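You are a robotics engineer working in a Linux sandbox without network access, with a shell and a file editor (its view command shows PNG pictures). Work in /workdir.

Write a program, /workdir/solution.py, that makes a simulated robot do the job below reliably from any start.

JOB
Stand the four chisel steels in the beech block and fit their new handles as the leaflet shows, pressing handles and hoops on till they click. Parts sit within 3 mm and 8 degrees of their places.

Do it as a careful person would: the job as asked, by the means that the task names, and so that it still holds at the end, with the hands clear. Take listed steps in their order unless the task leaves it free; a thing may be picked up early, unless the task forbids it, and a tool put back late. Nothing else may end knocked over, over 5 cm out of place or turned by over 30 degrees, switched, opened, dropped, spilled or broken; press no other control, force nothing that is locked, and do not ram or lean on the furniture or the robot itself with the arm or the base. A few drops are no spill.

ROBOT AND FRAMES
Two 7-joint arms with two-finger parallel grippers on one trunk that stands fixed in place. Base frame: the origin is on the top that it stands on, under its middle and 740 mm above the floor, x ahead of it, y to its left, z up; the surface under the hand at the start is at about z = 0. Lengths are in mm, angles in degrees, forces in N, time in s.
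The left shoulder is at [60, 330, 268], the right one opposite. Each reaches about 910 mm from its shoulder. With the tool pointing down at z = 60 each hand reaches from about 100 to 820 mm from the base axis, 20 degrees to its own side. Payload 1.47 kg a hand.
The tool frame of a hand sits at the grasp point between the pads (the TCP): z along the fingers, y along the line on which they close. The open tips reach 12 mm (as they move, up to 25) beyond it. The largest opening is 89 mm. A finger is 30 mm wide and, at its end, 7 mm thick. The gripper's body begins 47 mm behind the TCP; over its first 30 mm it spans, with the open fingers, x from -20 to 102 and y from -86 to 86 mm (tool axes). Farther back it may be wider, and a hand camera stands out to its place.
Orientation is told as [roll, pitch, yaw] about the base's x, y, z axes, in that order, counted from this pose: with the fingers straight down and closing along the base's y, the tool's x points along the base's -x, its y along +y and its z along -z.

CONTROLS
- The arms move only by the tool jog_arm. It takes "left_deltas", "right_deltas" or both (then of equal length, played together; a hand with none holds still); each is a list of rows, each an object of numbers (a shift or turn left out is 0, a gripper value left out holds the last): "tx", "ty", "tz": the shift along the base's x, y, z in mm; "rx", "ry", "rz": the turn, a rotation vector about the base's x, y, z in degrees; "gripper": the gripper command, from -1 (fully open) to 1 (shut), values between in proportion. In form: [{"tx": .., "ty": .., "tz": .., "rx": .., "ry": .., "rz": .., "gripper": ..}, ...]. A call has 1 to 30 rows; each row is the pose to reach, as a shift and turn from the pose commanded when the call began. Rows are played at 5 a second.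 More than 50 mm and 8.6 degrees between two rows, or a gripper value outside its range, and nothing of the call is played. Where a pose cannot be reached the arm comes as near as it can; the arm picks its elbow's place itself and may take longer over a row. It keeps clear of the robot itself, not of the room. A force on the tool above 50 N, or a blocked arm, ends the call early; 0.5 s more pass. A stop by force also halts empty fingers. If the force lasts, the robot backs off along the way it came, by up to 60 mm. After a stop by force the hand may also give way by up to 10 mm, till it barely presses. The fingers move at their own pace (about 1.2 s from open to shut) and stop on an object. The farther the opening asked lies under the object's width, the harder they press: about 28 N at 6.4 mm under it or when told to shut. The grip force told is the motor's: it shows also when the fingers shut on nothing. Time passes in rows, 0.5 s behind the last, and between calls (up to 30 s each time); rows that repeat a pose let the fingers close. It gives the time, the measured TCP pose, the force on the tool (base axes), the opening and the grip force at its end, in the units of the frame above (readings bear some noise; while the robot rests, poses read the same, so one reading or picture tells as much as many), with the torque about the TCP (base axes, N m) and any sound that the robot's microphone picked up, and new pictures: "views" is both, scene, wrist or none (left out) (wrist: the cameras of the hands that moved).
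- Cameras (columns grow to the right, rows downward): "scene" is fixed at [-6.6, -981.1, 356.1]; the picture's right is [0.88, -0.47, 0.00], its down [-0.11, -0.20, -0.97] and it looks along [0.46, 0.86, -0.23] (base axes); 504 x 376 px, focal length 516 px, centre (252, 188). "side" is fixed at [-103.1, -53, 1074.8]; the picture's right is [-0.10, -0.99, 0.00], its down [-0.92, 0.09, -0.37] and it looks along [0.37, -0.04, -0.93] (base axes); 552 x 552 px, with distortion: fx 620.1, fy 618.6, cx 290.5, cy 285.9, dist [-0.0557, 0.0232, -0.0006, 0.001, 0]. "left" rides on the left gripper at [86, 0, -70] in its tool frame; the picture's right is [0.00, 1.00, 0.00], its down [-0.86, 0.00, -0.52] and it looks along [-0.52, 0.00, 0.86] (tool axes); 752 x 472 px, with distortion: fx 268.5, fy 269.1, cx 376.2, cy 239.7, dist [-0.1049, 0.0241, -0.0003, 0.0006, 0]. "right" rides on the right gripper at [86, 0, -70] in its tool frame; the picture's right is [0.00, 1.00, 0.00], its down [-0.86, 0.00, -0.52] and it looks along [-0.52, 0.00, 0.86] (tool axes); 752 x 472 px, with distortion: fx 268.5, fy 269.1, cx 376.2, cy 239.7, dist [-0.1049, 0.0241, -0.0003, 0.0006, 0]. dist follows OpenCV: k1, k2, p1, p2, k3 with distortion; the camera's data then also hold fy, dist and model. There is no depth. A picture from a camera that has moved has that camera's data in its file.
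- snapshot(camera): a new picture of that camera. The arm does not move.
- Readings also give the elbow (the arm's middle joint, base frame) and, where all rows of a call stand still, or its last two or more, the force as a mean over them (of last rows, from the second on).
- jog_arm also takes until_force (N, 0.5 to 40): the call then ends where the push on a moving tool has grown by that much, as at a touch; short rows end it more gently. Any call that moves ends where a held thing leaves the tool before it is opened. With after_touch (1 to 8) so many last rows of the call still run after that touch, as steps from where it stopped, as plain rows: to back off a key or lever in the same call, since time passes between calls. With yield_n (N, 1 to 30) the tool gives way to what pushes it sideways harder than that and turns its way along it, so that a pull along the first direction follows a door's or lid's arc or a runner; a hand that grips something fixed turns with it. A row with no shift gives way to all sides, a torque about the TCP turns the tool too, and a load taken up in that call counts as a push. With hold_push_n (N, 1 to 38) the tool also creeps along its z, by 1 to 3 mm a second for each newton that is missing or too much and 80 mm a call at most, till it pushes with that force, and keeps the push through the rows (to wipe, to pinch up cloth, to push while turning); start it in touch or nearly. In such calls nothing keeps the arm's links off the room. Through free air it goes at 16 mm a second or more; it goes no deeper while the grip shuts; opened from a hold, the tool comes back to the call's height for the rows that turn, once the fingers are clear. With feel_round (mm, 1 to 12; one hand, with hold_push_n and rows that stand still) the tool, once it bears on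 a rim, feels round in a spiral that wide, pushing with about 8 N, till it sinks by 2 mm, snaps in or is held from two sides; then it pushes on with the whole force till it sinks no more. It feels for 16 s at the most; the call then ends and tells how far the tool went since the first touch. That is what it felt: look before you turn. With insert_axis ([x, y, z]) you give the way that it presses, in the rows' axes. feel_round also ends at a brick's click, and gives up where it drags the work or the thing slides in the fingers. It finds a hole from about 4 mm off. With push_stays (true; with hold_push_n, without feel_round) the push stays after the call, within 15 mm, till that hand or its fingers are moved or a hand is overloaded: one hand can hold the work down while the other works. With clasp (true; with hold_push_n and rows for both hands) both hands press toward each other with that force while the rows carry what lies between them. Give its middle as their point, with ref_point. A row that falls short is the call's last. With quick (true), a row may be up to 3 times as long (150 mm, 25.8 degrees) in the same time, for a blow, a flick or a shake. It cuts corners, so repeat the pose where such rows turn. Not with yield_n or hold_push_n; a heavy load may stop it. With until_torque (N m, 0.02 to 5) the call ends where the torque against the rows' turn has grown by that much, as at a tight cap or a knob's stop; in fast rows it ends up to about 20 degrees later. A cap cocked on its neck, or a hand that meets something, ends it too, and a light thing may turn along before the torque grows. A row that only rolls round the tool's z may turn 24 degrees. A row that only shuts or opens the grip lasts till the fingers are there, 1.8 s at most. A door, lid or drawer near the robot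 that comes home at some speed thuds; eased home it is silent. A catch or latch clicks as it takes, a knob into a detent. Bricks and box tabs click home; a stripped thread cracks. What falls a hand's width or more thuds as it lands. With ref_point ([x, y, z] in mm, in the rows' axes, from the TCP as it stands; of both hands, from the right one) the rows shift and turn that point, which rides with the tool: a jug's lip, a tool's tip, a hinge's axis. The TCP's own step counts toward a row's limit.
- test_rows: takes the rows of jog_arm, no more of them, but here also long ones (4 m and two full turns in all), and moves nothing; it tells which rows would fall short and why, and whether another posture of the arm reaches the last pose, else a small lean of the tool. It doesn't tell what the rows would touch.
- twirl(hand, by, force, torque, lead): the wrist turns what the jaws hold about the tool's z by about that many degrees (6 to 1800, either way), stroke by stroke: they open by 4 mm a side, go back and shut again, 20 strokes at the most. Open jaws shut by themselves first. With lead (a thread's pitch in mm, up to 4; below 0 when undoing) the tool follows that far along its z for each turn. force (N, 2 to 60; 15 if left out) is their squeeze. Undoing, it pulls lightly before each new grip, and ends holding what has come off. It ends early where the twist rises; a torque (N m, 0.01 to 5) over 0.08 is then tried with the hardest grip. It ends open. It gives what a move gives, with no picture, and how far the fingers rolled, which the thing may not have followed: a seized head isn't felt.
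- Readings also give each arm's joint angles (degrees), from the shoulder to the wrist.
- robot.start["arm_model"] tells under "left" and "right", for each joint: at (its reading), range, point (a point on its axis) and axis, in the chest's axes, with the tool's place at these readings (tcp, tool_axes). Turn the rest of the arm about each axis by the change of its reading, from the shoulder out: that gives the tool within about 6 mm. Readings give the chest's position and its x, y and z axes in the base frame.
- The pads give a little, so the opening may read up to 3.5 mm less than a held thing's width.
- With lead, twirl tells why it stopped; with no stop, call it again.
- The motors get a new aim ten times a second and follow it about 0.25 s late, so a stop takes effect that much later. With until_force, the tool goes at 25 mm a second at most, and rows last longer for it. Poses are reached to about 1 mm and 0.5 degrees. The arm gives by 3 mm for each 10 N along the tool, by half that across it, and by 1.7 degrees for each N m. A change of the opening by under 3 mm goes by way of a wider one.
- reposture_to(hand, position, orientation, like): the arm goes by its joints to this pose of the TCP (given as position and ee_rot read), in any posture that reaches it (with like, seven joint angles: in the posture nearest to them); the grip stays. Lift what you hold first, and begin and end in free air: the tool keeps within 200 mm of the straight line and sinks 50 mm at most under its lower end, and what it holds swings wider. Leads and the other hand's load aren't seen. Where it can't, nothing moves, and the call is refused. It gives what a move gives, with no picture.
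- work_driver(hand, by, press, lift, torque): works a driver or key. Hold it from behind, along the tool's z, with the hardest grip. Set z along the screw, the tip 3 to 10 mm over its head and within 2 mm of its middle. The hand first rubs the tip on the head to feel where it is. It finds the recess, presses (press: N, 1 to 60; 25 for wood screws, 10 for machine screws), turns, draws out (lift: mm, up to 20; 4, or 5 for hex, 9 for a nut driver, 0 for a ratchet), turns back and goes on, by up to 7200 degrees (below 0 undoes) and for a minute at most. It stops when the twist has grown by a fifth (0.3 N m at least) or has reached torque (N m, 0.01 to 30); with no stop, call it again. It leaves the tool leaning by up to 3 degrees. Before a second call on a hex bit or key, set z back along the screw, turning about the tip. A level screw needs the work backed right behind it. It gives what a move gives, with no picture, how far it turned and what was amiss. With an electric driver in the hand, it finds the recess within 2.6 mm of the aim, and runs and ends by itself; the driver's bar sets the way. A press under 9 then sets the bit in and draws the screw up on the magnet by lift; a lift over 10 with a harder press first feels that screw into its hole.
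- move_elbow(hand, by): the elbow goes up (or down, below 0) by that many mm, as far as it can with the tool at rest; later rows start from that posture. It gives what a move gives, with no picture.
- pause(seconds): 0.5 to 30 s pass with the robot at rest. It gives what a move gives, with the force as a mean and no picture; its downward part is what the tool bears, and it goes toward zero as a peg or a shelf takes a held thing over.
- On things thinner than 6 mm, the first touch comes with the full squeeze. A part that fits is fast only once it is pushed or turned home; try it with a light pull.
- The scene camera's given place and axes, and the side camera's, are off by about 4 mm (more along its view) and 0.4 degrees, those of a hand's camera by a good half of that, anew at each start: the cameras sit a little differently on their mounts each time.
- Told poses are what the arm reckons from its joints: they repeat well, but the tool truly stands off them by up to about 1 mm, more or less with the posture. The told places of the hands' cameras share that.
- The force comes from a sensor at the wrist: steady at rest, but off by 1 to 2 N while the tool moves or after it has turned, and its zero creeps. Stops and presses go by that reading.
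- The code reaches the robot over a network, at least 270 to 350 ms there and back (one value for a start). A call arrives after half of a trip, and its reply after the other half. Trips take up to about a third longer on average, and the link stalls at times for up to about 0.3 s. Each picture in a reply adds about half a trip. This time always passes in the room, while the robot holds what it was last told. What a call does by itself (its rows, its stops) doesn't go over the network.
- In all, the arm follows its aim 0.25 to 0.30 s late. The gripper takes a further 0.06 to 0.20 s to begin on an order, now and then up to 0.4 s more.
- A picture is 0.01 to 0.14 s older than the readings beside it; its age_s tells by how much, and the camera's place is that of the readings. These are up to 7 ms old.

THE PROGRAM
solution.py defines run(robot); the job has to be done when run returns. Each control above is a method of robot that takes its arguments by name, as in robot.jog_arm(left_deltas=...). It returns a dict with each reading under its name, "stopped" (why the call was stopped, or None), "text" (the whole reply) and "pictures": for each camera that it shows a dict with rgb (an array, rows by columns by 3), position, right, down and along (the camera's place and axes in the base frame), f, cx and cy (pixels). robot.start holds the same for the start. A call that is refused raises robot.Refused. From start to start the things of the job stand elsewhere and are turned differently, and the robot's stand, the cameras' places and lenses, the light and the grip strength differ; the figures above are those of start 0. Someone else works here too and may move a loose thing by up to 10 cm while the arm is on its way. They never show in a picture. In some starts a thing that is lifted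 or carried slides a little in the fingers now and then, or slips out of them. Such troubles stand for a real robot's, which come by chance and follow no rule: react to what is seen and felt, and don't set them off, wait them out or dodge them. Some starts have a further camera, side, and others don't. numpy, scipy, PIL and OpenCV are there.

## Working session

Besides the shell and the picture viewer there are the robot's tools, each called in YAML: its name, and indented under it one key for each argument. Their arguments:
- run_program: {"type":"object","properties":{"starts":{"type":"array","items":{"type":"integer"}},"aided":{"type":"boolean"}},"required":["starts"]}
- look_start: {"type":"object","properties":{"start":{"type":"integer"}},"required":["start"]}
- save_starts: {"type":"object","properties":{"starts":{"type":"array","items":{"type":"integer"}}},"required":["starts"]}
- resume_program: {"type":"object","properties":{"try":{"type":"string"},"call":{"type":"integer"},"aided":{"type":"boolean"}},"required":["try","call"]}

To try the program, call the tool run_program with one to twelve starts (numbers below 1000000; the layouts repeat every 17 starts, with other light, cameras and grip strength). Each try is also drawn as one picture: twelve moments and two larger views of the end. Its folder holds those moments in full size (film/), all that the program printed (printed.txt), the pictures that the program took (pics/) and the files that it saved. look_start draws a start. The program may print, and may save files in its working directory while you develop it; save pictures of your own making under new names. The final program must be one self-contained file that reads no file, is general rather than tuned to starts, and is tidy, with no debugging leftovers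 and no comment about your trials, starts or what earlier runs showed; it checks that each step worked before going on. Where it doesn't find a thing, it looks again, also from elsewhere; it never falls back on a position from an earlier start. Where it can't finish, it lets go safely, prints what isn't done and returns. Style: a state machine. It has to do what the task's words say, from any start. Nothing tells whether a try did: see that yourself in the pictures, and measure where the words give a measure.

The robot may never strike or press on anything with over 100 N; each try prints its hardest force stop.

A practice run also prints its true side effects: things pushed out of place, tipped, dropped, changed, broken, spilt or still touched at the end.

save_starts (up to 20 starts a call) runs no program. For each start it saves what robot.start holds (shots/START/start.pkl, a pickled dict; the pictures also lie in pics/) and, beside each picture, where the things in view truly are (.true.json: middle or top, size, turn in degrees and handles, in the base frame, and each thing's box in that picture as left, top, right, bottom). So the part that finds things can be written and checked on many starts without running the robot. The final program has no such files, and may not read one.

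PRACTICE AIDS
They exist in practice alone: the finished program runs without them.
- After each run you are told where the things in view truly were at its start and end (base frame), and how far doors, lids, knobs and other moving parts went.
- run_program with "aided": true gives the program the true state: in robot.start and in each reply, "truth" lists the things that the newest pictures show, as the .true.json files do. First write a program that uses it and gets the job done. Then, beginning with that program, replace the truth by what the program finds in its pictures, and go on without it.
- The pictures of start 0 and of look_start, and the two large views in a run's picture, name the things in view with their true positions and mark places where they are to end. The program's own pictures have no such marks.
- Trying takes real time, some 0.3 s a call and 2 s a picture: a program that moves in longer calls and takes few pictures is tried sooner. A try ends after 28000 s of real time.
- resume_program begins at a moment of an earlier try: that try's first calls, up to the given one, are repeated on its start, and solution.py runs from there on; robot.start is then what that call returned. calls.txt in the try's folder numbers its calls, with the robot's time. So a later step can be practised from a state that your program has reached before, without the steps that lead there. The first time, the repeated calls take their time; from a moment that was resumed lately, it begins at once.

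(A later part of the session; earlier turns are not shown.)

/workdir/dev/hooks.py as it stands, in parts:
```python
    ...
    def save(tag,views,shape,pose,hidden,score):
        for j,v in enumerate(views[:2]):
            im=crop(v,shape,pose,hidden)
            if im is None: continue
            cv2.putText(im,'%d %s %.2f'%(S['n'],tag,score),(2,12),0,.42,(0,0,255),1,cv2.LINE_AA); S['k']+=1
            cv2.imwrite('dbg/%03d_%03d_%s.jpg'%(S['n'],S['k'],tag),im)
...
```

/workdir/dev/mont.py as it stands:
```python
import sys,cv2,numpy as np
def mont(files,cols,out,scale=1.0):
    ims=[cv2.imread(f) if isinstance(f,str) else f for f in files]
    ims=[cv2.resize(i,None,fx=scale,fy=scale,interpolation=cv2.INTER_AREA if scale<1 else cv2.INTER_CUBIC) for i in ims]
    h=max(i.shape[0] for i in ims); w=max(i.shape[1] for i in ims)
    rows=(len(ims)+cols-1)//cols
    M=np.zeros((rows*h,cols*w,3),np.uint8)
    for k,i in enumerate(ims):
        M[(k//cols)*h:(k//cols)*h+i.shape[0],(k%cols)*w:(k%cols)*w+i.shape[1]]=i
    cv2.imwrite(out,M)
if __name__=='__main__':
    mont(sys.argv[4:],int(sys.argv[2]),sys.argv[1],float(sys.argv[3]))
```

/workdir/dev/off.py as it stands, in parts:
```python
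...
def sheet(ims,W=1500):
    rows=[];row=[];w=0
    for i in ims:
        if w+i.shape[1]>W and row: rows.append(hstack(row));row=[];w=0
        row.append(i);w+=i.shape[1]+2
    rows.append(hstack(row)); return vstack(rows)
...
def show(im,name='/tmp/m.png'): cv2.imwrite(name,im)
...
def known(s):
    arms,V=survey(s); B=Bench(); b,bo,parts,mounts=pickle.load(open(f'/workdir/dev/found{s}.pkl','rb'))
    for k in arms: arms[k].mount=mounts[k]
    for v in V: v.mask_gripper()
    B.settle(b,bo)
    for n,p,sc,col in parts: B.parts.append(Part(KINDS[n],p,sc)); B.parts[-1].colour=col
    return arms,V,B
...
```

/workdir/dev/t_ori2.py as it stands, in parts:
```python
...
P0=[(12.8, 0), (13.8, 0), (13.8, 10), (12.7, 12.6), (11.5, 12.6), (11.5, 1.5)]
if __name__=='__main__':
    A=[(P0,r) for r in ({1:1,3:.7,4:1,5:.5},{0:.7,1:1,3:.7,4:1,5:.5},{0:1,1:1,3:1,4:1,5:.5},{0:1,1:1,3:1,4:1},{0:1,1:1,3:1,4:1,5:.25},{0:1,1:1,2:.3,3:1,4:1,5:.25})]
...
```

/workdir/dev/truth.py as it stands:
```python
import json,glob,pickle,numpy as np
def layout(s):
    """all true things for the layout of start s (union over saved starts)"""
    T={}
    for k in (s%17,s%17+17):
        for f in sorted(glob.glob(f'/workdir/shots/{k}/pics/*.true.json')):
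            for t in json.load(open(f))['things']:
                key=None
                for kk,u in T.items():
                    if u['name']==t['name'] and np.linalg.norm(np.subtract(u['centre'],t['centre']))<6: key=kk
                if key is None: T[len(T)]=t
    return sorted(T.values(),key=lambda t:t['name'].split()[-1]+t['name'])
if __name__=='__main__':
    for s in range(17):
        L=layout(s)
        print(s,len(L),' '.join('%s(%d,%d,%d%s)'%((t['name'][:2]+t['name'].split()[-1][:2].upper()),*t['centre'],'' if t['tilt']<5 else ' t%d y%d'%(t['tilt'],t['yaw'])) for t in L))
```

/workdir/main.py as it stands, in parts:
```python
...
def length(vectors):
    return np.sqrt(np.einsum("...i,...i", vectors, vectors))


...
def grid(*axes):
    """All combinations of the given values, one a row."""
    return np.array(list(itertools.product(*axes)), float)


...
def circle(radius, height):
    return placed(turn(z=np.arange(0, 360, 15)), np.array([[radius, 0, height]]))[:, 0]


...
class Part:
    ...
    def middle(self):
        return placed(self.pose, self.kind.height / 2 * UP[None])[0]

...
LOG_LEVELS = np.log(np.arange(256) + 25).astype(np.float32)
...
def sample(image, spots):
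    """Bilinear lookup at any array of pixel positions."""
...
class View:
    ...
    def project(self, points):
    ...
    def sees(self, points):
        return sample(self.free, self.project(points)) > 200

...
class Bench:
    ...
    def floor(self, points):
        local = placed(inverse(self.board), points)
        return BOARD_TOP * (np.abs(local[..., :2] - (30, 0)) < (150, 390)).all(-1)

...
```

```bash
cd /workdir; cat src/e_arm.py src/g_mover.py; sed -n 60,200p src/a_head.py
```

```text
# ---------------------------------------------------------------- arms

class Setback(Exception):
    """A step did not go as planned."""


class OutOfReach(Setback):
    """An arm can't go where it was meant to."""


# Balls round the hand (centre in the tool's frame, radius), with the room that the robot keeps from itself.
HAND_BALLS = np.array([(0, 0, -247, 62), (0, 0, -185, 76), (0, 0, -125, 64), (0, 0, -85, 61), (75, 0, -80, 36),
                       (0, 35, -55, 37), (0, -35, -55, 37), (0, 20, -5, 30), (0, -20, -5, 30)], float)


def distance_to_rod(points, foot, head):
    share = np.clip((points - foot) @ (head - foot) / length(head - foot) ** 2, 0, 1)
    return length(points - foot - share[..., None] * (head - foot))


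def ball(radius):
    """Points on the lower half of a sphere."""
    rings = [rotated(turn(z=spaced(0, 360, 45)[:-1]) @ turn(y=polar), UP) for polar in (90, 135)]
    return radius * np.vstack(rings + [-UP])


@functools.cache
def hand_points(width):
    """Points (tool frame) on the pads, on the knuckles and on the body of the hand."""
    boxes = finger_boxes(width)
    pads = np.vstack([box_points(*spans, 5) for spans in boxes[:2]])
    knuckles = np.vstack([box_points(*spans, 11) for spans in boxes[2:]])
    body = np.vstack([box_points((-21, 38), (-58, 58), (-77, -47), 15),
                      box_points((-38, 40), (-55, 55), (-150, -77), 16),
                      box_points((38, 104), (-24, 24), (-105, -55), 14),
                      box_points((38, 80), (-15, 15), (-150, -105), 16)])
    return np.vstack([pads, pads * (1, -1, 1)]), np.vstack([knuckles, knuckles * (1, -1, 1)]), body


class Arm:
    """One arm: its latest readings, its kinematics and how its camera truly sits."""

    def __init__(self, name, start):
        self.name, self.side = name, 1 if name == "left" else -1
        model = start["arm_model"][name]
        chest = shift(*start["chest position"])
        chest[:3, :3] = np.transpose(start["chest axes"])
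        self.pivots = placed(chest, np.array(model["point"]))
        self.axes = rotated(chest, np.array(model["axis"]))
        self.axes /= length(self.axes)[:, None]
        self.twists = np.zeros((7, 4, 4))
        self.twists[:, :3, :3] = np.cross(np.eye(3), self.axes[:, None])
        self.twists[:, :3, 3] = np.cross(self.pivots, self.axes)
        self.modelled_at = np.array(model["at"])
        self.limits = np.array(model["range"]).T + [[3], [-3]]
        self.limits[0, 3:6], self.limits[1, 4] = (42, -100, 10), 100  # keeps the elbow and the wrist from flipping
        self.shoulder = self.pivots[0]
        self.mount = np.eye(4)
        self.load = np.zeros((0, 3))
        self.shunned = []
        self.read(start)
        self.modelled_tool = self.tool
        self.column = (self.shoulder * (1, 1, 0), self.shoulder, 60)
        self.obstacles = [self.column]
        self.parked = self.tools_at(np.array([[62.0 * self.side, 500, 400, 0, 0, 110 * self.side]]))[0]
        self.parked_joints = self.postures(self.parked[None])[0][0]

    def parked_rods(self):
        """Its column and its upper arm when it is parked, each as foot, head and radius."""
        _, (pivots,), (axes,) = self.forward(self.parked_joints[None])
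        return [self.column] + [(self.shoulder + aside * axes[1], pivots[2], 62) for aside in (-72, 72)]

    def read(self, reply):
        self.tool = shift(*reply[self.name + "_position"])
        self.tool[:3, :3] = Rotation.from_euler("xyz", reply[self.name + "_ee_rot"], degrees=True).as_matrix()
        self.tool = self.tool @ POINTING_DOWN
        self.joints = np.array(reply[self.name + "_joint angles"])
        self.width = reply[self.name + "_gripper_width"]

    @property
    def is_twisted(self):
        """Whether the wrist has flipped over into a posture that the planner doesn't reckon with."""
        return self.joints[5] < 0 or abs(self.joints[4]) > 125

    def forward(self, joints):
        """Tool poses, joint pivots and joint axes for rows of joint angles."""
        angles = np.radians(joints - self.modelled_at)[..., None, None]
        links = np.eye(4) + np.sin(angles) * self.twists + (1 - np.cos(angles)) * (self.twists @ self.twists)
        for k in range(1, 7):
            links[:, k] = links[:, k - 1] @ links[:, k]
        pivots = placed(links, self.pivots[:, None])[:, :, 0]
        return links[:, 6] @ self.modelled_tool, pivots, rotated(links, self.axes[:, None])[:, :, 0]

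    def polar(self, tools, last_joint=0.0):
        """Bearing and distance from the shoulder, height, lean (2) and spin of tool poses."""
        offset = origin(tools) - self.shoulder
        bearing = heading(offset)
        local = turn(z=-bearing) @ tools @ POINTING_DOWN
        swing = np.cross(UP, local[..., :3, 2])
        swing *= (lean(local) / np.maximum(length(swing), 1e-9))[..., None]
        spin = heading((turn(-swing[..., 0], -swing[..., 1]) @ local)[..., :3, 0])
        natural = self.side * (last_joint + 180)
        return np.stack([bearing, length(offset[..., :2]), origin(tools)[..., 2],
                         swing[..., 0], swing[..., 1], natural + wrapped(spin - natural)], -1)

    def tools_at(self, polar):
        bearing, distance, height, swing_x, swing_y, spin = polar.T
        return (shift(*self.shoulder[:2]) @ turn(z=bearing) @ shift(distance, 0, height)
                @ turn(swing_x, swing_y) @ turn(z=spin) @ POINTING_DOWN)

    def postures(self, tools, last_joint=0.0):
        """Joint angles for tool poses, and their strain: 0 when easy, infinite when out of reach."""
        polar = self.polar(tools, last_joint)
        joints = np.tile([0.0, -20, 0, 120, 0, 70, 0], (len(tools), 1))
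        joints[:, 0], joints[:, 6] = -self.side * polar[:, 0], self.side * polar[:, 5] - 180
        mobility = np.array([1, 1, 0.3, 1, 1, 1, 1])
        free = np.ones(joints.shape)
        for _ in range(22):
            reached, pivots, axes = self.forward(joints)
            error = np.c_[(origin(tools) - origin(reached)) / 300,
                          np.radians(rotation_vector(tools @ inverse(reached)))]
            jacobian = np.concatenate([np.cross(axes, origin(reached)[:, None] - pivots) / 300, axes], 2)
            weighted = jacobian * (mobility * free)[..., None]
            pull = np.linalg.solve(np.swapaxes(jacobian, 1, 2) @ weighted + 2e-3 * np.eye(6), error[..., None])
            step = np.degrees(weighted @ pull)[..., 0]
            wanted = joints + step / np.maximum(1, np.abs(step).max(1, keepdims=True) / 25)
            joints = np.clip(wanted, *self.limits)
            free = np.where(wanted == joints, 1, 0.01)
        margin = np.minimum(joints - self.limits[0], self.limits[1] - joints)
        strain = (np.maximum(0, 1 - margin / 22) ** 2).sum(1) * 3 + (joints[:, 2] / 70) ** 2
        room = self.room(tools, pivots[:, 5], axes[:, 5])
        strain += 9 * np.maximum(0, 1 - room / 28) ** 2
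        return joints, np.where((length(error) < 0.01) & (room > 0), strain, np.inf)

    def room(self, tools, wrists, wrist_axes):
        """How far the hand and the wrist keep from the arm's own column and from the other, parked arm."""
        centres = np.concatenate([placed(tools, HAND_BALLS[:, :3]),
                                  wrists[:, None] + wrist_axes[:, None] * [[-30], [30]]], 1)
        radii = np.r_[HAND_BALLS[:, 3], 58, 58]
        return np.min([distance_to_rod(centres, foot, head) - radii - radius
                       for foot, head, radius in self.obstacles], axis=(0, 2))

    def reluctance(self, tools):
        """A cost for tool poses that are like some which have led to trouble."""
        cost = np.zeros(len(tools))
        for pose in self.shunned:
            near = length((origin(tools) - origin(pose))[:, :2]) < 45
            cost += 14 * near * np.maximum(0, 1 - length(rotation_vector(tools @ inverse(pose))) / 50)
        return cost

    def link_points(self, joints):
        """Points under the forearm and the wrist."""
        tools, pivots, axes = self.forward(joints)
        elbow, wrist, back = pivots[:, 3], pivots[:, 5], -tools[:, :3, 2]
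        centres = [elbow + t * (wrist - elbow) for t in (0.25, 0.45, 0.65, 0.85)]
        centres += [wrist + 30 * axes[:, 5], wrist - 30 * axes[:, 5]]
        centres += [origin(tools) + distance * back for distance in (185, 247)]
        return (np.stack(centres, 1)[:, :, None] + ball(52)).reshape(len(joints), -1, 3)



# ---------------------------------------------------------------- moving

CARRYING_HEIGHT, TRAVEL_HEIGHT, TRAVEL_MARGIN = 150, 205, 18


def upper_hull(heights):
    """The lowest concave curve that passes over evenly spaced heights."""
    heights = heights.copy()
    for first in range(len(heights) - 2):
        slope = ((heights[first + 1:] - heights[first]) / np.arange(1, len(heights) - first)).max()
        heights[first + 1] = heights[first] + slope
    return heights


def between(first, second, step=45.0, angle=8.0):
    """Poses along the straight way from one pose (left out) to another."""
    offset, vector = origin(second) - origin(first), rotation_vector(second @ inverse(first))
    count = max(1, int(np.ceil(max(length(offset) / step, length(vector) / angle))))
    share = np.arange(1, count + 1)[:, None] / count
    return shift(*(share * offset + origin(first)).T) @ turn(*(share * vector).T) @ shift(*-origin(first)) @ first


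class Mover:
    """Drives the robot and keeps the arms' readings up to date."""

    def __init__(self, robot):
        self.robot = robot
        self.arms = [Arm(name, robot.start) for name in ("left", "right")]
        for arm, other in itertools.permutations(self.arms):
            arm.obstacles += other.parked_rods()
        self.clicks = 0

    def call(self, control, **arguments):
        try:
            reply = getattr(self.robot, control)(**arguments)
        except self.robot.Refused as refusal:
            raise Setback(f"{control} was refused: {refusal}") from refusal
        for arm in self.arms:
            arm.read(reply)
        self.clicks += "snap" in reply["text"]
        return reply

    @staticmethod
    def rows(start, poses, opening=None):
        turns = rotation_vector(poses @ inverse(start))
        for before, vector in zip(turns, turns[1:]):
            if length(vector - before) > 180:
                vector *= 1 - 360 / length(vector)
        steps = np.c_[origin(poses) - origin(start), turns]
        grip = {} if opening is None else {"gripper": float(np.clip(1 - opening / 44.5, -1, 1))}
        return [dict(zip(("tx", "ty", "tz", "rx", "ry", "rz"), step), **grip) for step in steps.tolist()]

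    def jog(self, arm, poses, opening=None, **options):
        """One call along a few poses; gives the reply, also where it ended early."""
        return self.call("jog_arm", **{arm.name + "_deltas": self.rows(arm.tool, poses, opening)}, **options)

    def rehearse(self, arm, poses):
        """Make sure, without moving, that an arm can follow some poses; else the last one is shunned."""
        some = poses[np.unique(np.linspace(len(poses) - 1, 0, 30).astype(int))]
        try:
            verdict = self.robot.test_rows(**{arm.name + "_deltas": self.rows(arm.tool, some)})["text"]
        except self.robot.Refused as refusal:
            verdict = f"it would fall short: {refusal}"
        if "fall short" in verdict:
            arm.shunned.append(poses[-1])
            raise OutOfReach(f"the {arm.name} arm can't get there")

    def follow(self, arm, poses, opening=None, look=False):
        """Go through free air along any number of poses; with look, gives a view from the last."""
        poses = np.concatenate([poses, poses[[-1, -1]]])
        for first in range(0, len(poses), 30):
            batch = poses[first:first + 30]
            reply = self.jog(arm, batch, opening, views="wrist" if look and first + 30 >= len(poses) else "none")
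            if reply["stopped"]:
                raise Setback(f"the {arm.name} arm was stopped: {reply['stopped']}")
            miss = inverse(batch[-1]) @ arm.tool
            if "out of reach" in reply["text"] and (length(origin(miss)) > 4 or length(rotation_vector(miss)) > 2):
                arm.shunned.append(poses[-1])
                raise OutOfReach(f"the {arm.name} arm fell short of its goal")
        return View(reply["pictures"][arm.name], arm) if look else None

    def slide(self, arm, goal, opening=None, look=False, step=30.0):
        return self.follow(arm, between(arm.tool, goal, step), opening, look)

    def grip(self, arm, opening):
        reply = self.jog(arm, np.array([arm.tool] * 3), opening, views="none")
        if reply["stopped"]:
            raise Setback(f"the {arm.name} fingers were stopped: {reply['stopped']}")

    def press(self, arm, goal, force):
        """Go slowly to a pose, or until the push has grown by a force; gives the way that is left."""
        poses = between(arm.tool, goal, max(2.5, length(origin(goal) - origin(arm.tool)) / 27))
        self.jog(arm, np.concatenate([poses, poses[-1:]]), until_force=force, views="none")
        return length(origin(goal) - origin(arm.tool))

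    def route(self, arm, goal, relief):
        """Poses that lead up, over what is in the way (even if the load should swing down), and down to the goal."""
        start, end = arm.polar(arm.tool[None], arm.joints[6])[0], arm.polar(goal[None])[0]
        share = np.linspace(0, 1, 41)
        hand = np.vstack([points[::3] for points in hand_points(89)] + [arm.load[::9]])
        dangling = -length(arm.load).max(initial=0) * UP
        far = length(origin(goal) - origin(arm.tool)) > 150
        lowest = far * (CARRYING_HEIGHT if len(arm.load) else TRAVEL_HEIGHT)
        for bulge in (0, 40, -40, 90, -90, 160):
            polar = start + share[:, None] * (end - start)
            polar[:, 1] += bulge * np.sin(np.pi * share)
            tools = arm.tools_at(polar)
            points = np.concatenate([placed(tools, hand), origin(tools)[:, None] + dangling], 1)
            needed = polar[:, 2] + relief.overlap(points, TRAVEL_MARGIN) + 14
            polar[:, 2] = upper_hull(np.maximum(polar[:, 2], np.maximum(needed, lowest)))
            tools = arm.tools_at(polar)
            joints, strain = arm.postures(tools[4:-4:2], arm.joints[6] * (1 - share[4:-4:2]))
            if np.isfinite(strain).all() and (relief.overlap(arm.link_points(joints), 12) < -9).all():
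                steps = np.maximum(length(np.diff(origin(tools), axis=0)) / 44,
                                   length(rotation_vector(tools[1:] @ inverse(tools[:-1]))) / 7.5)
                spent = np.r_[0, np.cumsum(steps + 1e-6)]
                stops = spaced(0, spent[-1], 1)[1:]
                across = arm.tools_at(np.stack([np.interp(stops, spent, column) for column in polar.T], 1))
                up = [between(arm.tool, tools[0]), tools[:1]] if polar[0, 2] > start[2] + 1 else []
                down = [tools[-1:], between(tools[-1], goal, 30)] if polar[-1, 2] > end[2] + 1 else []
                return np.concatenate(up + [across] + down)
        arm.shunned.append(goal)
        raise OutOfReach(f"no way found for the {arm.name} arm")

    def travel(self, arm, goal, relief, opening=None, look=False):
        """Bring one arm to a pose, with the other one out of the way."""
        for other in self.arms:
            if other is not arm or arm.is_twisted:
                self.park(other, relief)
        way = self.route(arm, goal, relief)
        self.rehearse(arm, way)
        view = self.follow(arm, way, opening, look)
        if arm.is_twisted:
            arm.shunned.append(goal)
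            raise OutOfReach(f"the {arm.name} wrist has flipped over")
        self.lift_elbow(arm)
        return view

    def lift_elbow(self, arm):
        """Bring a sagging elbow up to where the planner reckons with it."""
        planned, strain = arm.postures(arm.tool[None], arm.joints[6])
        elbows = arm.forward(np.array([planned[0], arm.joints]))[1][:, 3, 2]
        if np.isfinite(strain[0]) and elbows[0] - elbows[1] > 12:
            self.call("move_elbow", hand=arm.name, by=float(elbows[0] - elbows[1]))

    def park(self, arm, relief):
        """Bring an arm to its side, in the posture that leaves the other one most room."""
        way = origin(arm.parked) - origin(arm.tool)
        if arm.is_twisted:
            self.jog(arm, between(arm.tool, raised(arm.tool, max(way[2], 0) + 40)), views="none")
        elif length(way) > 20:
            self.follow(arm, self.route(arm, arm.parked, relief))
        else:
            return
        angles = Rotation.from_matrix((arm.parked @ POINTING_DOWN)[:3, :3]).as_euler("xyz", degrees=True)
        self.call("reposture_to", hand=arm.name, position=origin(arm.parked).tolist(),
                  orientation=angles.tolist(), like=arm.parked_joints.tolist())

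def origin(poses):
    return poses[..., :3, 3]


def length(vectors):
    return np.sqrt(np.einsum("...i,...i", vectors, vectors))


def heading(vectors):
    return np.degrees(np.arctan2(vectors[..., 1], vectors[..., 0]))


def lean(poses):
    """Angle between a pose's z axis and the vertical."""
    return np.degrees(np.arccos(np.clip(poses[..., 2, 2], -1, 1)))


def aligned(pose, target):
    """A pose brought onto a target's place and axis by the least turn."""
    axis = np.cross(pose[:3, 2], target[:3, 2])
    swing = turn(*np.degrees(np.arcsin(length(axis))) * axis / max(length(axis), 1e-9))
    return shift(*origin(target)) @ swing @ shift(*-origin(pose)) @ pose


def wrapped(angle):
    return (angle + 180) % 360 - 180


def grid(*axes):
    """All combinations of the given values, one a row."""
    return np.array(list(itertools.product(*axes)), float)


def spaced(low, high, step):
    return np.linspace(low, high, int(np.ceil(abs(high - low) / step)) + 1)


def box_points(xs, ys, zs, step):
    """Points on the faces of a box."""
    points = grid(*(spaced(*span, step) for span in (xs, ys, zs)))
    on_face = (points == points.min(0)) | (points == points.max(0))
    return points[on_face.any(1)]
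```

```bash
cd /workdir; ls runs/032_start127/pics | grep png | tr '\n' ' '; grep -n "" runs/032_start127/calls.txt | sed -n 95,135p | cut -d: -f2 | tr '\n' ';'
```

```text
000_left.png 000_right.png 000_scene.png 000_side.png 005_left.png 008_left.png 011_left.png 014_left.png 018_left.png 022_left.png 024_left.png 030_right.png 033_right.png 035_right.png 038_right.png 040_right.png 044_right.png 047_right.png 052_left.png 056_left.png 065_left.png 073_left.png 075_left.png 079_left.png 087_left.png 089_left.png 095_left.png 097_left.png 101_left.png 109_left.png 115_left.png 117_left.png 120_left.png 123_left.png 134_left.png 139_left.png 145_left.png 151_left.png 153_left.png 156_left.png 159_left.png 167_left.png 173_left.png 175_left.png 177_left.png 180_left.png 188_left.png 193_left.png 196_left.png 198_left.png 200_left.png 203_left.png 206_left.png 208_left.png 210_left.png 213_left.png 215_left.png 217_left.png 220_left.png 223_left.png 226_left.png 230_right.png 232_right.png 234_right.png 236_right.png 239_right.png 242_right.png 244_right.png 249_left.png 251_left.png 254_left.png 262_left.png 267_left.png 269_left.png 271_left.png 273_left.png 276_left.png 278_left.png 281_left.png 283_left.png 287_right.png 289_right.png 293_right.png 295_right.png 297_right.png 300_right.png 302_right.png 307_left.png 309_left.png 311_left.png 313_left.png 315_left.png 318_left.png 320_left.png 325_right.png 327_right.png 329_right.png 331_right.png 333_right.png 336_right.png 338_right.png 343_left.png 345_left.png 347_left.png 349_left.png 351_left.png 354_left.png 356_left.png 360_right.png 363_right.png 365_right.png 367_right.png 369_right.png 372_right.png 374_right.png 95 238.6 s jog_arm;96 243.5 s jog_arm;97 243.9 s test_rows;98 249.0 s jog_arm;99 249.7 s test_rows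;100 251.2 s jog_arm;101 255.3 s jog_arm;102 256.9 s jog_arm;103 263.1 s jog_arm;104 264.9 s jog_arm;105 268.0 s jog_arm;106 268.4 s test_rows;107 274.1 s jog_arm;108 274.7 s test_rows;109 278.3 s jog_arm;110 278.8 s test_rows;111 281.2 s jog_arm;112 281.7 s test_rows;113 284.0 s jog_arm;114 286.0 s jog_arm;115 288.4 s jog_arm;116 288.9 s test_rows;117 290.3 s jog_arm;118 290.9 s test_rows;119 293.4 s jog_arm;120 299.0 s jog_arm;121 300.9 s jog_arm;122 302.7 s jog_arm;123 303.4 s test_rows;124 310.1 s jog_arm;125 310.8 s test_rows;126 314.8 s jog_arm;127 317.9 s jog_arm;128 318.4 s test_rows;129 321.0 s jog_arm;130 321.6 s test_rows;131 323.1 s jog_arm;132 326.5 s jog_arm;133 328.6 s jog_arm;134 330.7 s jog_arm;135 331.2 s test_rows;
```

```bash
cd /workdir; python3 - <<'E'
from PIL import Image
names=['011_left','095_left','097_left','101_left','109_left','115_left']
W,H=752,472
im=Image.new('RGB',(2*W,3*H))
for i,n in enumerate(names):
    im.paste(Image.open(f'runs/032_start127/pics/{n}.png'),((i%2)*W,(i//2)*H))
im.save('/tmp/m.png')
E
```

```text
(no output)
```

View /tmp/m.png

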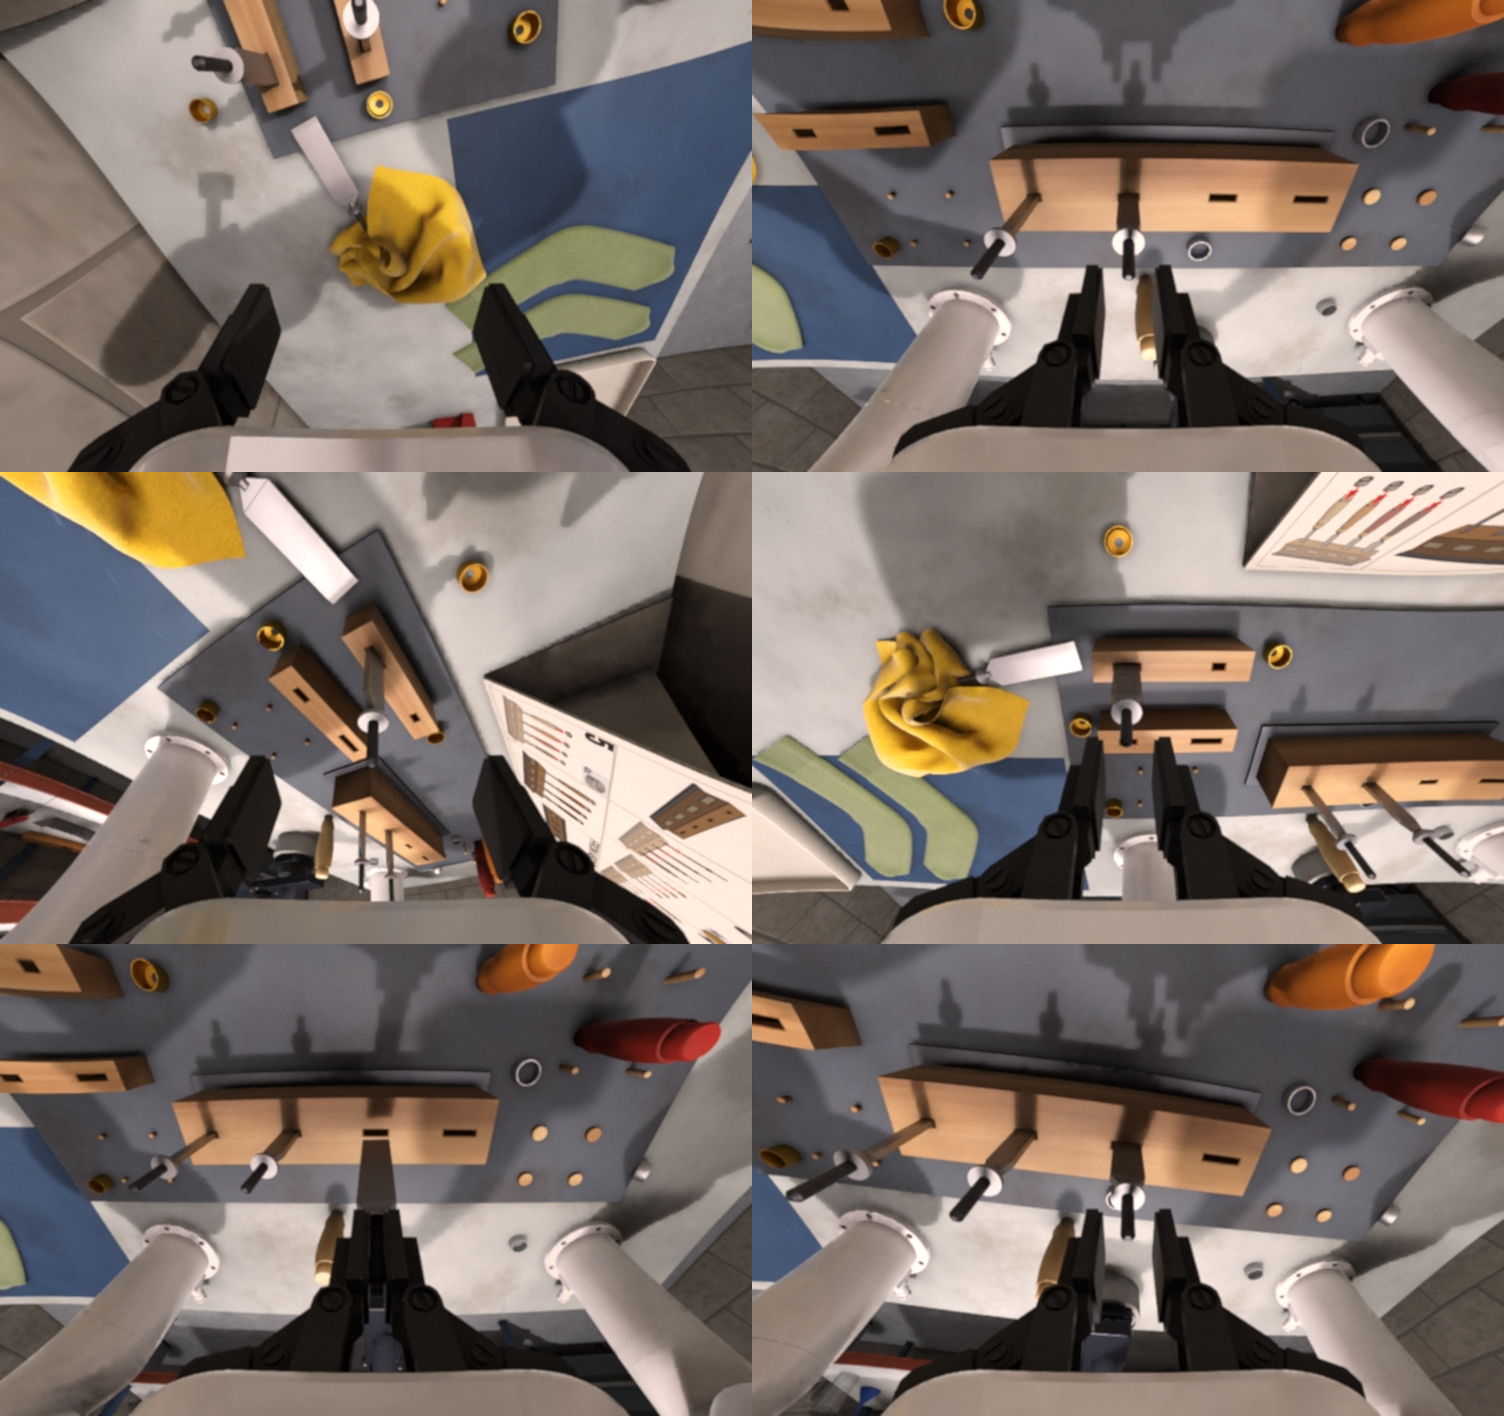

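```bash
cd /workdir; cat dev/rec.py | head -60; cat dev/t_find.py | head -60; ls runs | tail -70 | tr '\n' ' '
```

```text
from off import *
def records(run,tags=None):
    d=glob.glob(f'/workdir/runs/{run}')[0]; R=pickle.load(open(d+'/dbg/rec.pkl','rb'))
    F=[f for f in sorted(glob.glob(d+'/pics/*.png')) if 'left' in f or 'right' in f]
    pos=np.array([json.load(open(f[:-4]+'.json'))['position'] for f in F]); num=np.array([int(os.path.basename(f)[:3]) for f in F])
    for r in R:
        if tags and r['tag'] not in tags: continue
        V=[]
        for name,p,tool,width,mount in r['views']:
            ok=np.flatnonzero(length(pos-p)<.02); ok=ok[num[ok]<=r['n']+1] if (num[ok]<=r['n']+1).any() else ok
            f=F[ok[-1]]; arm=FakeArm(name); arm.mount=mount; arm.tool=tool; arm.width=width
            pic=json.load(open(f[:-4]+'.json')); pic['rgb']=cv2.imread(f)[:,:,::-1].copy(); v=View(pic,arm); v.name=os.path.basename(f); V.append(v)
        r['V']=V; r['K']=KINDS[r['kind']]; r['dir']=d
        T=r['truth']; r['T']=T.get('things',[]) if isinstance(T,dict) else T
        yield r
def lastate(r):
    ns=[int(f[-7:-4]) for f in glob.glob(r['dir']+'/dbg/state*.pkl')]; n=max(k for k in ns if k<=r['n'])
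    return state(os.path.basename(r['dir']),n)[0]
def true_near(r,kind,mid):
    key={'ferrule':'ferrule','handle':'handle','hoop':'hoop'}.get(kind.name,'chisel')
    T=[t for t in r['T'] if key in t['name']]
    if not T: return None
    t=min(T,key=lambda t:np.linalg.norm(t['centre']-mid)); return t if np.linalg.norm(t['centre']-mid)<40 else None
from off import *
import resource
AREA=np.array([[0,576],[-576,576]])
for s in map(int,sys.argv[1:]):
    t=time.process_time(); arms,V=survey(s); B=Bench(); ok=B.find_block(V); L=layout(s); t1=time.process_time()
    B.review(V,AREA,False); B.calibrate(V,[p for p in B.parts if p.upright and p.score>SURE and not p.kind.is_steel],4); P=B.parts
    line=[s,ok,B.is_in_place(V[:4]),'%.0f+%.0fs'%(t1-t,time.process_time()-t1)]
    for kinds,nm in (([HANDLE],'handle'),([FERRULE],'ferrule'),(STEELS,'chisel'),([HOOP],'hoop')):
        T=[x for x in L if nm in x['name']]; C=np.array([x['centre'] for x in T]); o=[]; hit=set(); lo=1
        for p in [p for p in P if p.kind in kinds]:
            d=length(C-p.middle); j=d.argmin()
            if d[j]<12:
                hit.add(j); lo=min(lo,p.score)
                if d[j]>3 or abs(lean(p.pose)-T[j]['tilt'])>4: o.append('(d%d %d/%d)'%(d[j],lean(p.pose),T[j]['tilt']))
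            else: o.append('FALSE%.2f@%d,%d,%d'%(p.score,*p.middle))
        line+=['|',nm[:3],'%.2f'%lo,*o,*['MISS%s'%T[j]['centre'] for j in range(len(T)) if j not in hit]]
    rel=B.fixed
    line+=['sh']+['%.2f'%refine(Shape(SHANK),p.pose,B.best_views(p,V,rel),p.pose,[.2]*6,rel.hides,1)[1] for p in P if p.kind.is_steel]
    print(*line,resource.getrusage(0).ru_maxrss//1024,flush=True); pickle.dump((B.block,B.board,[(p.kind.name,p.pose,p.score,p.colour) for p in B.parts],{k:a.mount for k,a in arms.items()}),open(f'/workdir/dev/found{s}.pkl','wb'))
014_start50 015_start1 015_start4 016_start0 016_start1 016_start13 016_start16 016_start19 016_start3 016_start5 016_start6 017_start0 018_start3 018_start5 019_start3 020_start51 020_start52 020_start57 020_start60 020_start64 020_start65 022_start65 023_start68 023_start69 023_start70 023_start71 023_start72 023_start73 023_start74 023_start75 023_start76 025_start73 026_start73 027_start74 028_start77 028_start78 028_start79 028_start80 028_start81 028_start82 028_start83 028_start84 028_start87 028_start92 029_start101 029_start104 029_start109 029_start85 029_start86 029_start88 029_start89 029_start90 029_start91 029_start93 029_start94 029_start99 030_start86 031_start86 032_start119 032_start120 032_start121 032_start122 032_start123 032_start124 032_start125 032_start126 032_start127 032_start128 032_start129 032_start130 
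```

```bash
cd /workdir; cat dev/off.py; ls shots | tr '\n' ' '; ls dev/*.pkl | tr '\n' ' '
```

```text
"""offline helpers"""
import sys; sys.path.insert(0,'/workdir'); sys.path.insert(0,'/workdir/dev')
import json,glob,os,pickle,time
import numpy as np, cv2
import main as M
from main import *
from rect import vstack,hstack
from mont import mont
np.set_printoptions(precision=2,suppress=True,linewidth=160)
CAM=np.eye(4); CAM[:3,:3]=np.array([[0,1,0],[-.8563,0,-.5164],[-.5164,0,.8563]]).T; CAM[:3,3]=[86,0,-70]
class FakeArm:
    def __init__(s,name): s.name=name; s.mount=np.eye(4); s.width=88.9; s.tool=None
def loadview(fn,arms,width=88.9):
    p=json.load(open(fn[:-4]+'.json')); p['rgb']=cv2.imread(fn)[:,:,::-1].copy()
    arm=arms['left' if 'left' in os.path.basename(fn) else 'right']
    T=np.eye(4); u,_,v=np.linalg.svd(np.array([p['right'],p['down'],p['along']]).T); T[:3,:3]=u@v; T[:3,3]=p['position']
    arm.tool=T@inverse(CAM); arm.width=width
    v=View(p,arm); v.name=os.path.basename(fn); return v
def newarms(): return {h:FakeArm(h) for h in('left','right')}
def draw(v,items,box=None,s=4,gamma=.8,mask=False,hidden=None):
    """items: [(shape,pose)]"""
    O=[[i[0] for i in v.outline(sh,p[None])] for sh,p in items]
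    if box is None:
        px=np.vstack([o[1] for o in O]); lo=np.maximum(px.min(0)-12,0).astype(int); hi=np.minimum(px.max(0)+12,[752,472]).astype(int); box=(*lo,*hi)
    x0,y0,x1,y1=box
    if x1<=x0 or y1<=y0: return np.zeros((4,4,3),np.uint8)
    im=v.rgb[y0:y1,x0:x1,::-1].copy()
    if mask: im[v.free[y0:y1,x0:x1]==0,2]=120
    im=(255*(cv2.resize(im,None,fx=s,fy=s,interpolation=cv2.INTER_CUBIC)/255.)**gamma).astype(np.uint8)
    for P,px,n,w in O:
        if hidden: w=w*~hidden(P,v.eye)
        for u in ((px[w>.2]-[x0,y0]+.5)*s-.5): cv2.circle(im,(int(u[0]*16),int(u[1]*16)),16 if s>2 else 8,(0,255,0),-1,cv2.LINE_AA,4)
    return im
def sheet(ims,W=1500):
    rows=[];row=[];w=0
    for i in ims:
        if w+i.shape[1]>W and row: rows.append(hstack(row));row=[];w=0
        row.append(i);w+=i.shape[1]+2
    rows.append(hstack(row)); return vstack(rows)
from truth import layout
def rundir(s): return sorted(glob.glob(f'/workdir/runs/*_start{s}'))[0]
def survey(s):
    arms=newarms(); F=[f for f in sorted(glob.glob(rundir(s)+'/pics/*.png')) if ('left' in f or 'right' in f) and '/000_' not in f]
    return arms,[loadview(f,arms) for f in F]
def trueblock(s):
    t=[t for t in layout(s) if t['name'].startswith('narrow')][0]['centre']
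    return np.array([335 if t[0]>450 else 285,t[1]-235.])
def show(im,name='/tmp/m.png'): cv2.imwrite(name,im)
def calibrated(s):
    arms,V=survey(s); tb=trueblock(s)
    b,bo=calibrate(V,[BLOCK,BOARD],[shift(*tb)]*2,Relief(placed(shift(*tb),np.vstack([board_fittings(),block_top()]))).hides,9)
    return arms,V,b,bo
def truepose(t,flip=False):
    """rough pose from a truth record"""
    n=t['name']; kind=FERRULE if 'ferr' in n else HOOP if 'hoop' in n else HANDLE if 'handle' in n else STEELS[['na','me','wi','br'].index(n[:2])]
    if t['tilt']<5: R=np.eye(4)
    else: R=turn(z=t['yaw']-90+180*flip)@turn(y=t['tilt'])
    return kind,shift(*t['centre'])@R@shift(z=-kind.height/2)
def part_refine(kind,pose,V,hid,up,reaches=7):
    c=placed(pose,UP[None]*kind.height/2)[0]
    return refine(kind.shape,pose,V,shift(*c),[4,4,1,.2,.2,3] if up else [4,4,4,10,10,10],hid,reaches)
KINDS={k.name:k for k in STEELS+[FERRULE,HANDLE,HOOP]}
def known(s):
    arms,V=survey(s); B=Bench(); b,bo,parts,mounts=pickle.load(open(f'/workdir/dev/found{s}.pkl','rb'))
    for k in arms: arms[k].mount=mounts[k]
    for v in V: v.mask_gripper()
    B.settle(b,bo)
    for n,p,sc,col in parts: B.parts.append(Part(KINDS[n],p,sc)); B.parts[-1].colour=col
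    return arms,V,B
def state(run,n):
    d=glob.glob(f'/workdir/runs/{run}')[0]; S=pickle.load(open(f'{d}/dbg/state{n:03d}.pkl','rb')); B=Bench(); B.settle(S['block'],S['board'])
    for nm,p,sc,size,fit,col in S['parts']:
        q=Part(KINDS[nm],p,sc); q.size,q.fitted,q.colour=size,fit,col; B.parts.append(q)
    st=pickle.load(open('/workdir/shots/0/start.pkl','rb')); arms=[Arm(n,st) for n in('left','right')]
    for a,m in zip(arms,S['mounts']): a.mount=m
    return B,arms
class FakeRobot:
    def __init__(s,n): s.start=pickle.load(open(f'/workdir/shots/{n}/start.pkl','rb'))
def setup(run,n):
    """bench with stacks, mover, planner"""
    B,_=state(run,n); mv=Mover(FakeRobot(0))
    for p in sorted(B.parts,key=lambda p:p.kind.seat):
        if p.fitted: B.stacks[p.size].append(p)
    return B,mv,Planner(B,mv.arms)
0 1 10 11 12 13 14 15 16 17 18 19 2 20 21 22 23 24 25 26 27 28 29 3 30 31 32 33 4 5 6 65 7 70 73 74 75 8 9 dev/found34.pkl dev/found35.pkl dev/found36.pkl dev/found37.pkl dev/found38.pkl dev/found39.pkl dev/found40.pkl dev/found41.pkl dev/found42.pkl dev/found43.pkl dev/found44.pkl dev/found45.pkl dev/found46.pkl dev/found47.pkl dev/found48.pkl dev/found49.pkl dev/found50.pkl 
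```

```bash
cd /workdir; cat > dev/mos.py <<'E'
from off import *
X,Y=np.meshgrid(np.arange(720,-40,-3.),np.arange(740,-740,-3.),indexing='ij')
def mosaic(V,B):
    P=np.stack([X,Y,0*X],-1).reshape(-1,3); P[:,2]=B.floor(P)
    acc=np.zeros((len(P),3)); w=np.zeros(len(P))+1e-12
    for v in V:
        s=v.eye-P; k=v.sees(P)*(s[:,2]/length(s))**10*(300/length(s))**4
        acc+=k[:,None]*sample(v.rgb,v.project(P)); w+=k
    return (acc/w[:,None]).reshape(X.shape+(3,)).astype(np.uint8)[:,:,::-1].copy()
if __name__=='__main__':
    ims=[]
    for s in map(int,sys.argv[1:]):
        arms,V,B=known(s); im=mosaic(V,B)
        for p in B.parts: cv2.circle(im,(int((740-p.middle[1])/3),int((720-p.middle[0])/3)),2,(255,0,255),-1)
        cv2.putText(im,str(s%17),(5,20),0,.7,(0,0,255),2); ims.append(im)
    show(sheet(ims,1500))
E
python3 dev/mos.py $(seq 34 50)
```

```text
(no output)
```

View /tmp/m.png

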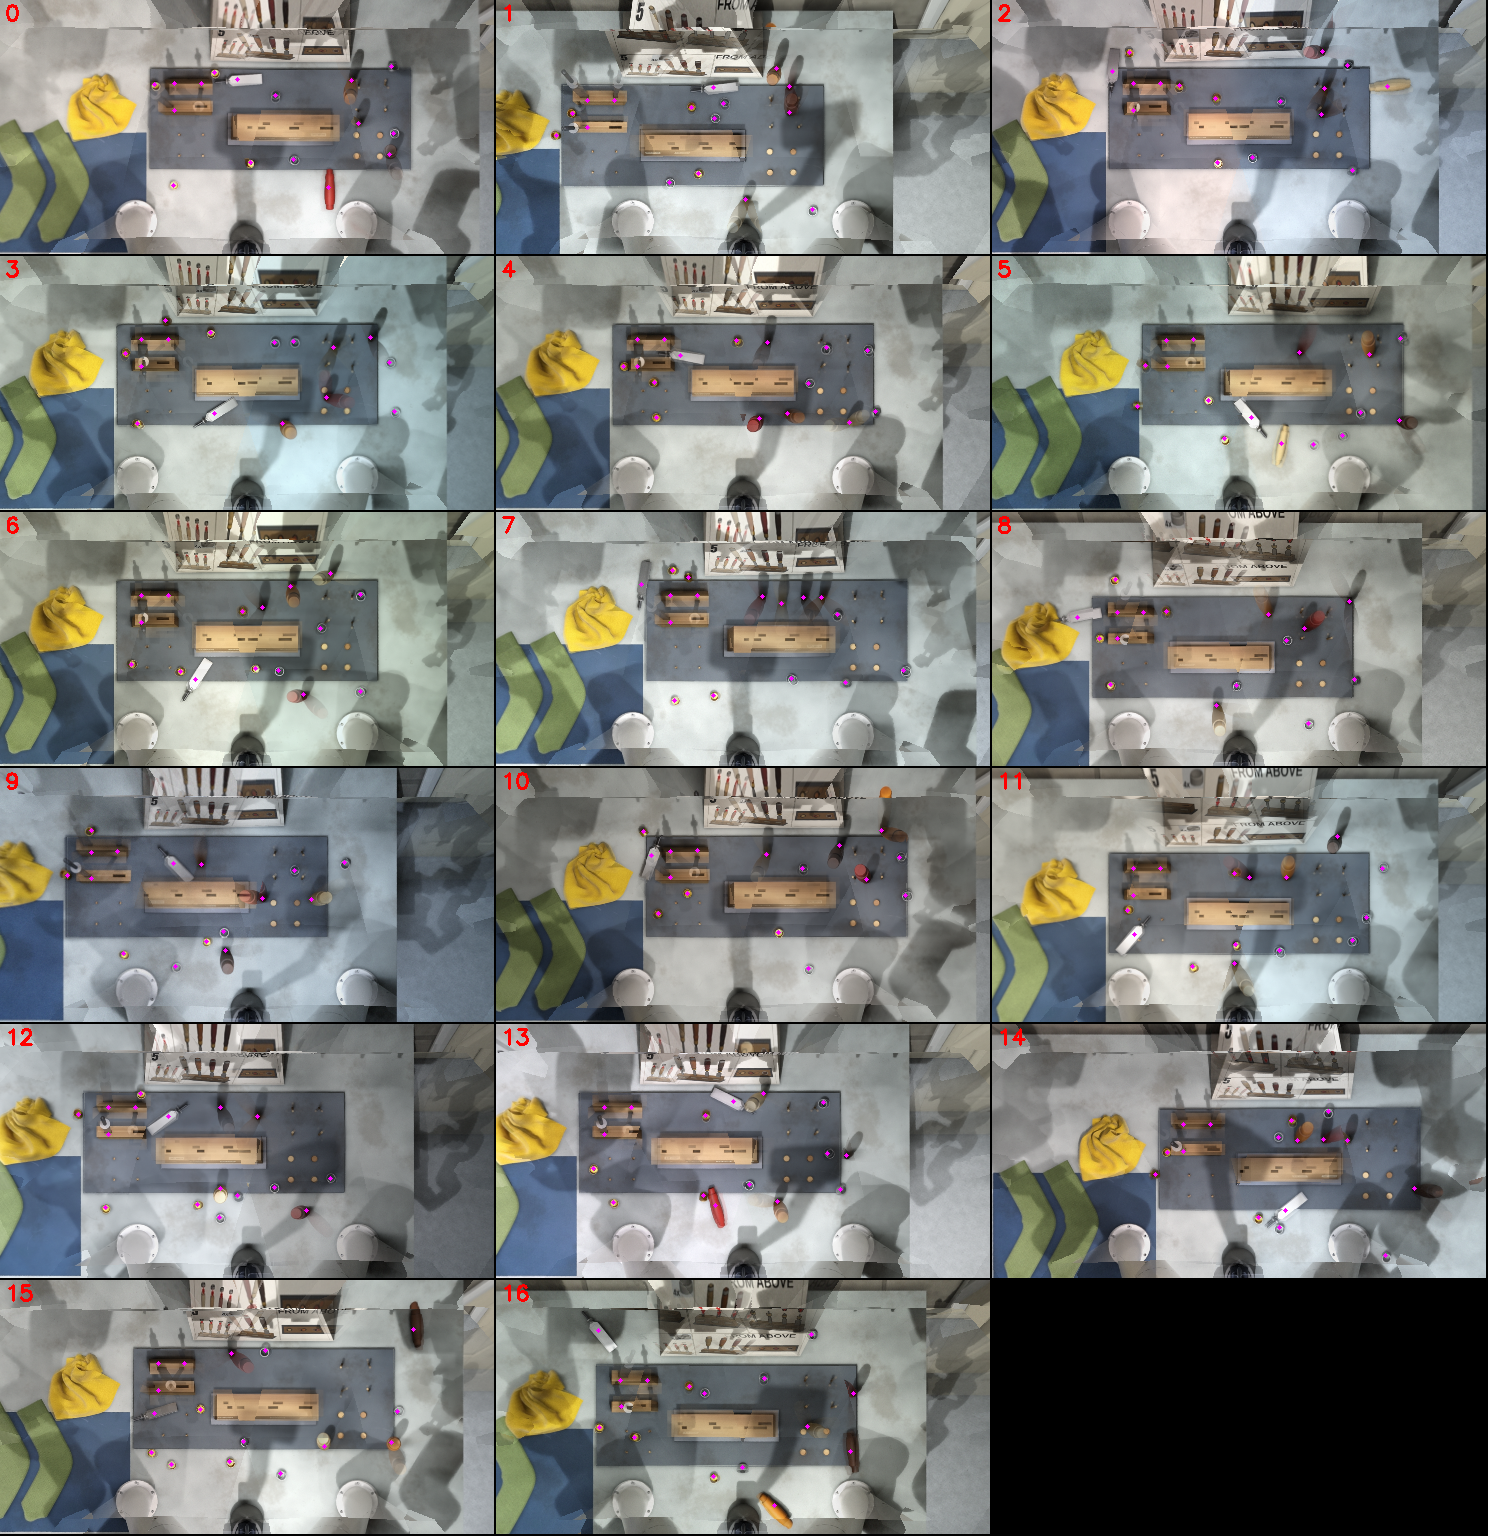

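```bash
cd /workdir; cp -r src /tmp/src_v7; cat > dev/t_cloth.py <<'E'
from off import *
def cloth_map(B,V):
    xs,ys=np.arange(0,700,4.),np.arange(-800,801,4.)
    spots=grid(xs,ys,[10])
    seen=0;yel=0;gb=0;rg=0
    for v in V:
        s=v.eye-spots
        w=v.sees(spots)*(s[:,2]/length(s))**8
        lv=LOG_LEVELS[sample(v.rgb,v.project(spots))]
        seen=seen+w; gb=gb+w*(lv[:,1]-lv[:,2]); rg=rg+w*(lv[:,0]-lv[:,1])
    return (gb/(seen+1e-3)).reshape(len(xs),-1),(rg/(seen+1e-3)).reshape(len(xs),-1)
ims=[]
for s in map(int,sys.argv[1:]):
    arms,V,B=known(s); t=time.process_time(); gb,rg=cloth_map(B,V)
    y=gb-rg
    n,lab,st,c=cv2.connectedComponentsWithStats((y>.3).astype(np.uint8))
    big=st[1:,4].argmax()+1; m=lab==big
    print(s%17,'%.1fs'%(time.process_time()-t),'area',sorted(st[1:,4]*16)[::-1][:3],'gb',np.percentile(gb[m],[5,50,95]),'rg',np.percentile(rg[m],[5,50,95]))
    im=np.dstack([np.clip(-y*255,0,255),np.clip(gb*200,0,255),np.clip(y*255,0,255)]).astype(np.uint8)[::-1,::-1]
    ims.append(im.copy())
show(sheet(ims,1620))
E
python3 dev/t_cloth.py $(seq 34 50)
```

```text
0 0.2s area [np.int32(29424), np.int32(27648), np.int32(27296)] gb [0.32 0.35 0.37] rg [-0.05 -0.05 -0.04]
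1 0.2s area [np.int32(30192), np.int32(13136), np.int32(416)] gb [0.49 0.84 0.99] rg [0.09 0.17 0.23]
2 0.2s area [np.int32(27872), np.int32(27440), np.int32(7808)] gb [0.57 0.84 0.96] rg [0.16 0.22 0.27]
3 0.2s area [np.int32(58912), np.int32(18992), np.int32(448)] gb [0.31 0.4  1.02] rg [-0.11 -0.09  0.19]
4 0.2s area [np.int32(29536), np.int32(28576), np.int32(18960)] gb [0.28 0.35 0.38] rg [-0.1  -0.08 -0.07]
5 0.2s area [np.int32(30688), np.int32(30048), np.int32(28000)] gb [0.27 0.37 0.39] rg [-0.16 -0.15 -0.13]
6 0.2s area [np.int32(58928), np.int32(20080), np.int32(416)] gb [0.35 0.43 1.05] rg [-0.09 -0.07  0.21]
7 0.2s area [np.int32(29888), np.int32(28976), np.int32(27520)] gb [0.29 0.35 0.37] rg [-0.11 -0.1  -0.09]
8 0.2s area [np.int32(52608), np.int32(5216), np.int32(416)] gb [0.29 0.63 1.01] rg [-0.07  0.14  0.24]
9 0.2s area [np.int32(30752), np.int32(10896), np.int32(368)] gb [0.43 0.76 0.93] rg [0.09 0.14 0.19]
10 0.2s area [np.int32(29808), np.int32(28944), np.int32(27408)] gb [0.31 0.36 0.38] rg [-0.08 -0.07 -0.06]
11 0.2s area [np.int32(54960), np.int32(16512), np.int32(464)] gb [0.32 0.53 1.  ] rg [-0.07  0.13  0.22]
12 0.2s area [np.int32(46208), np.int32(512), np.int32(352)] gb [0.23 0.66 0.95] rg [-0.1   0.14  0.21]
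13 0.2s area [np.int32(30400), np.int32(13456), np.int32(400)] gb [0.45 0.81 0.97] rg [0.06 0.17 0.25]
14 0.2s area [np.int32(26752), np.int32(26192), np.int32(26176)] gb [0.55 0.86 1.  ] rg [0.15 0.19 0.23]
15 0.2s area [np.int32(29360), np.int32(27856), np.int32(24336)] gb [0.29 0.34 0.37] rg [-0.09 -0.07 -0.06]
16 0.2s area [np.int32(55312), np.int32(7728), np.int32(1968)] gb [0.28 0.56 1.01] rg [-0.11  0.11  0.2 ]
```

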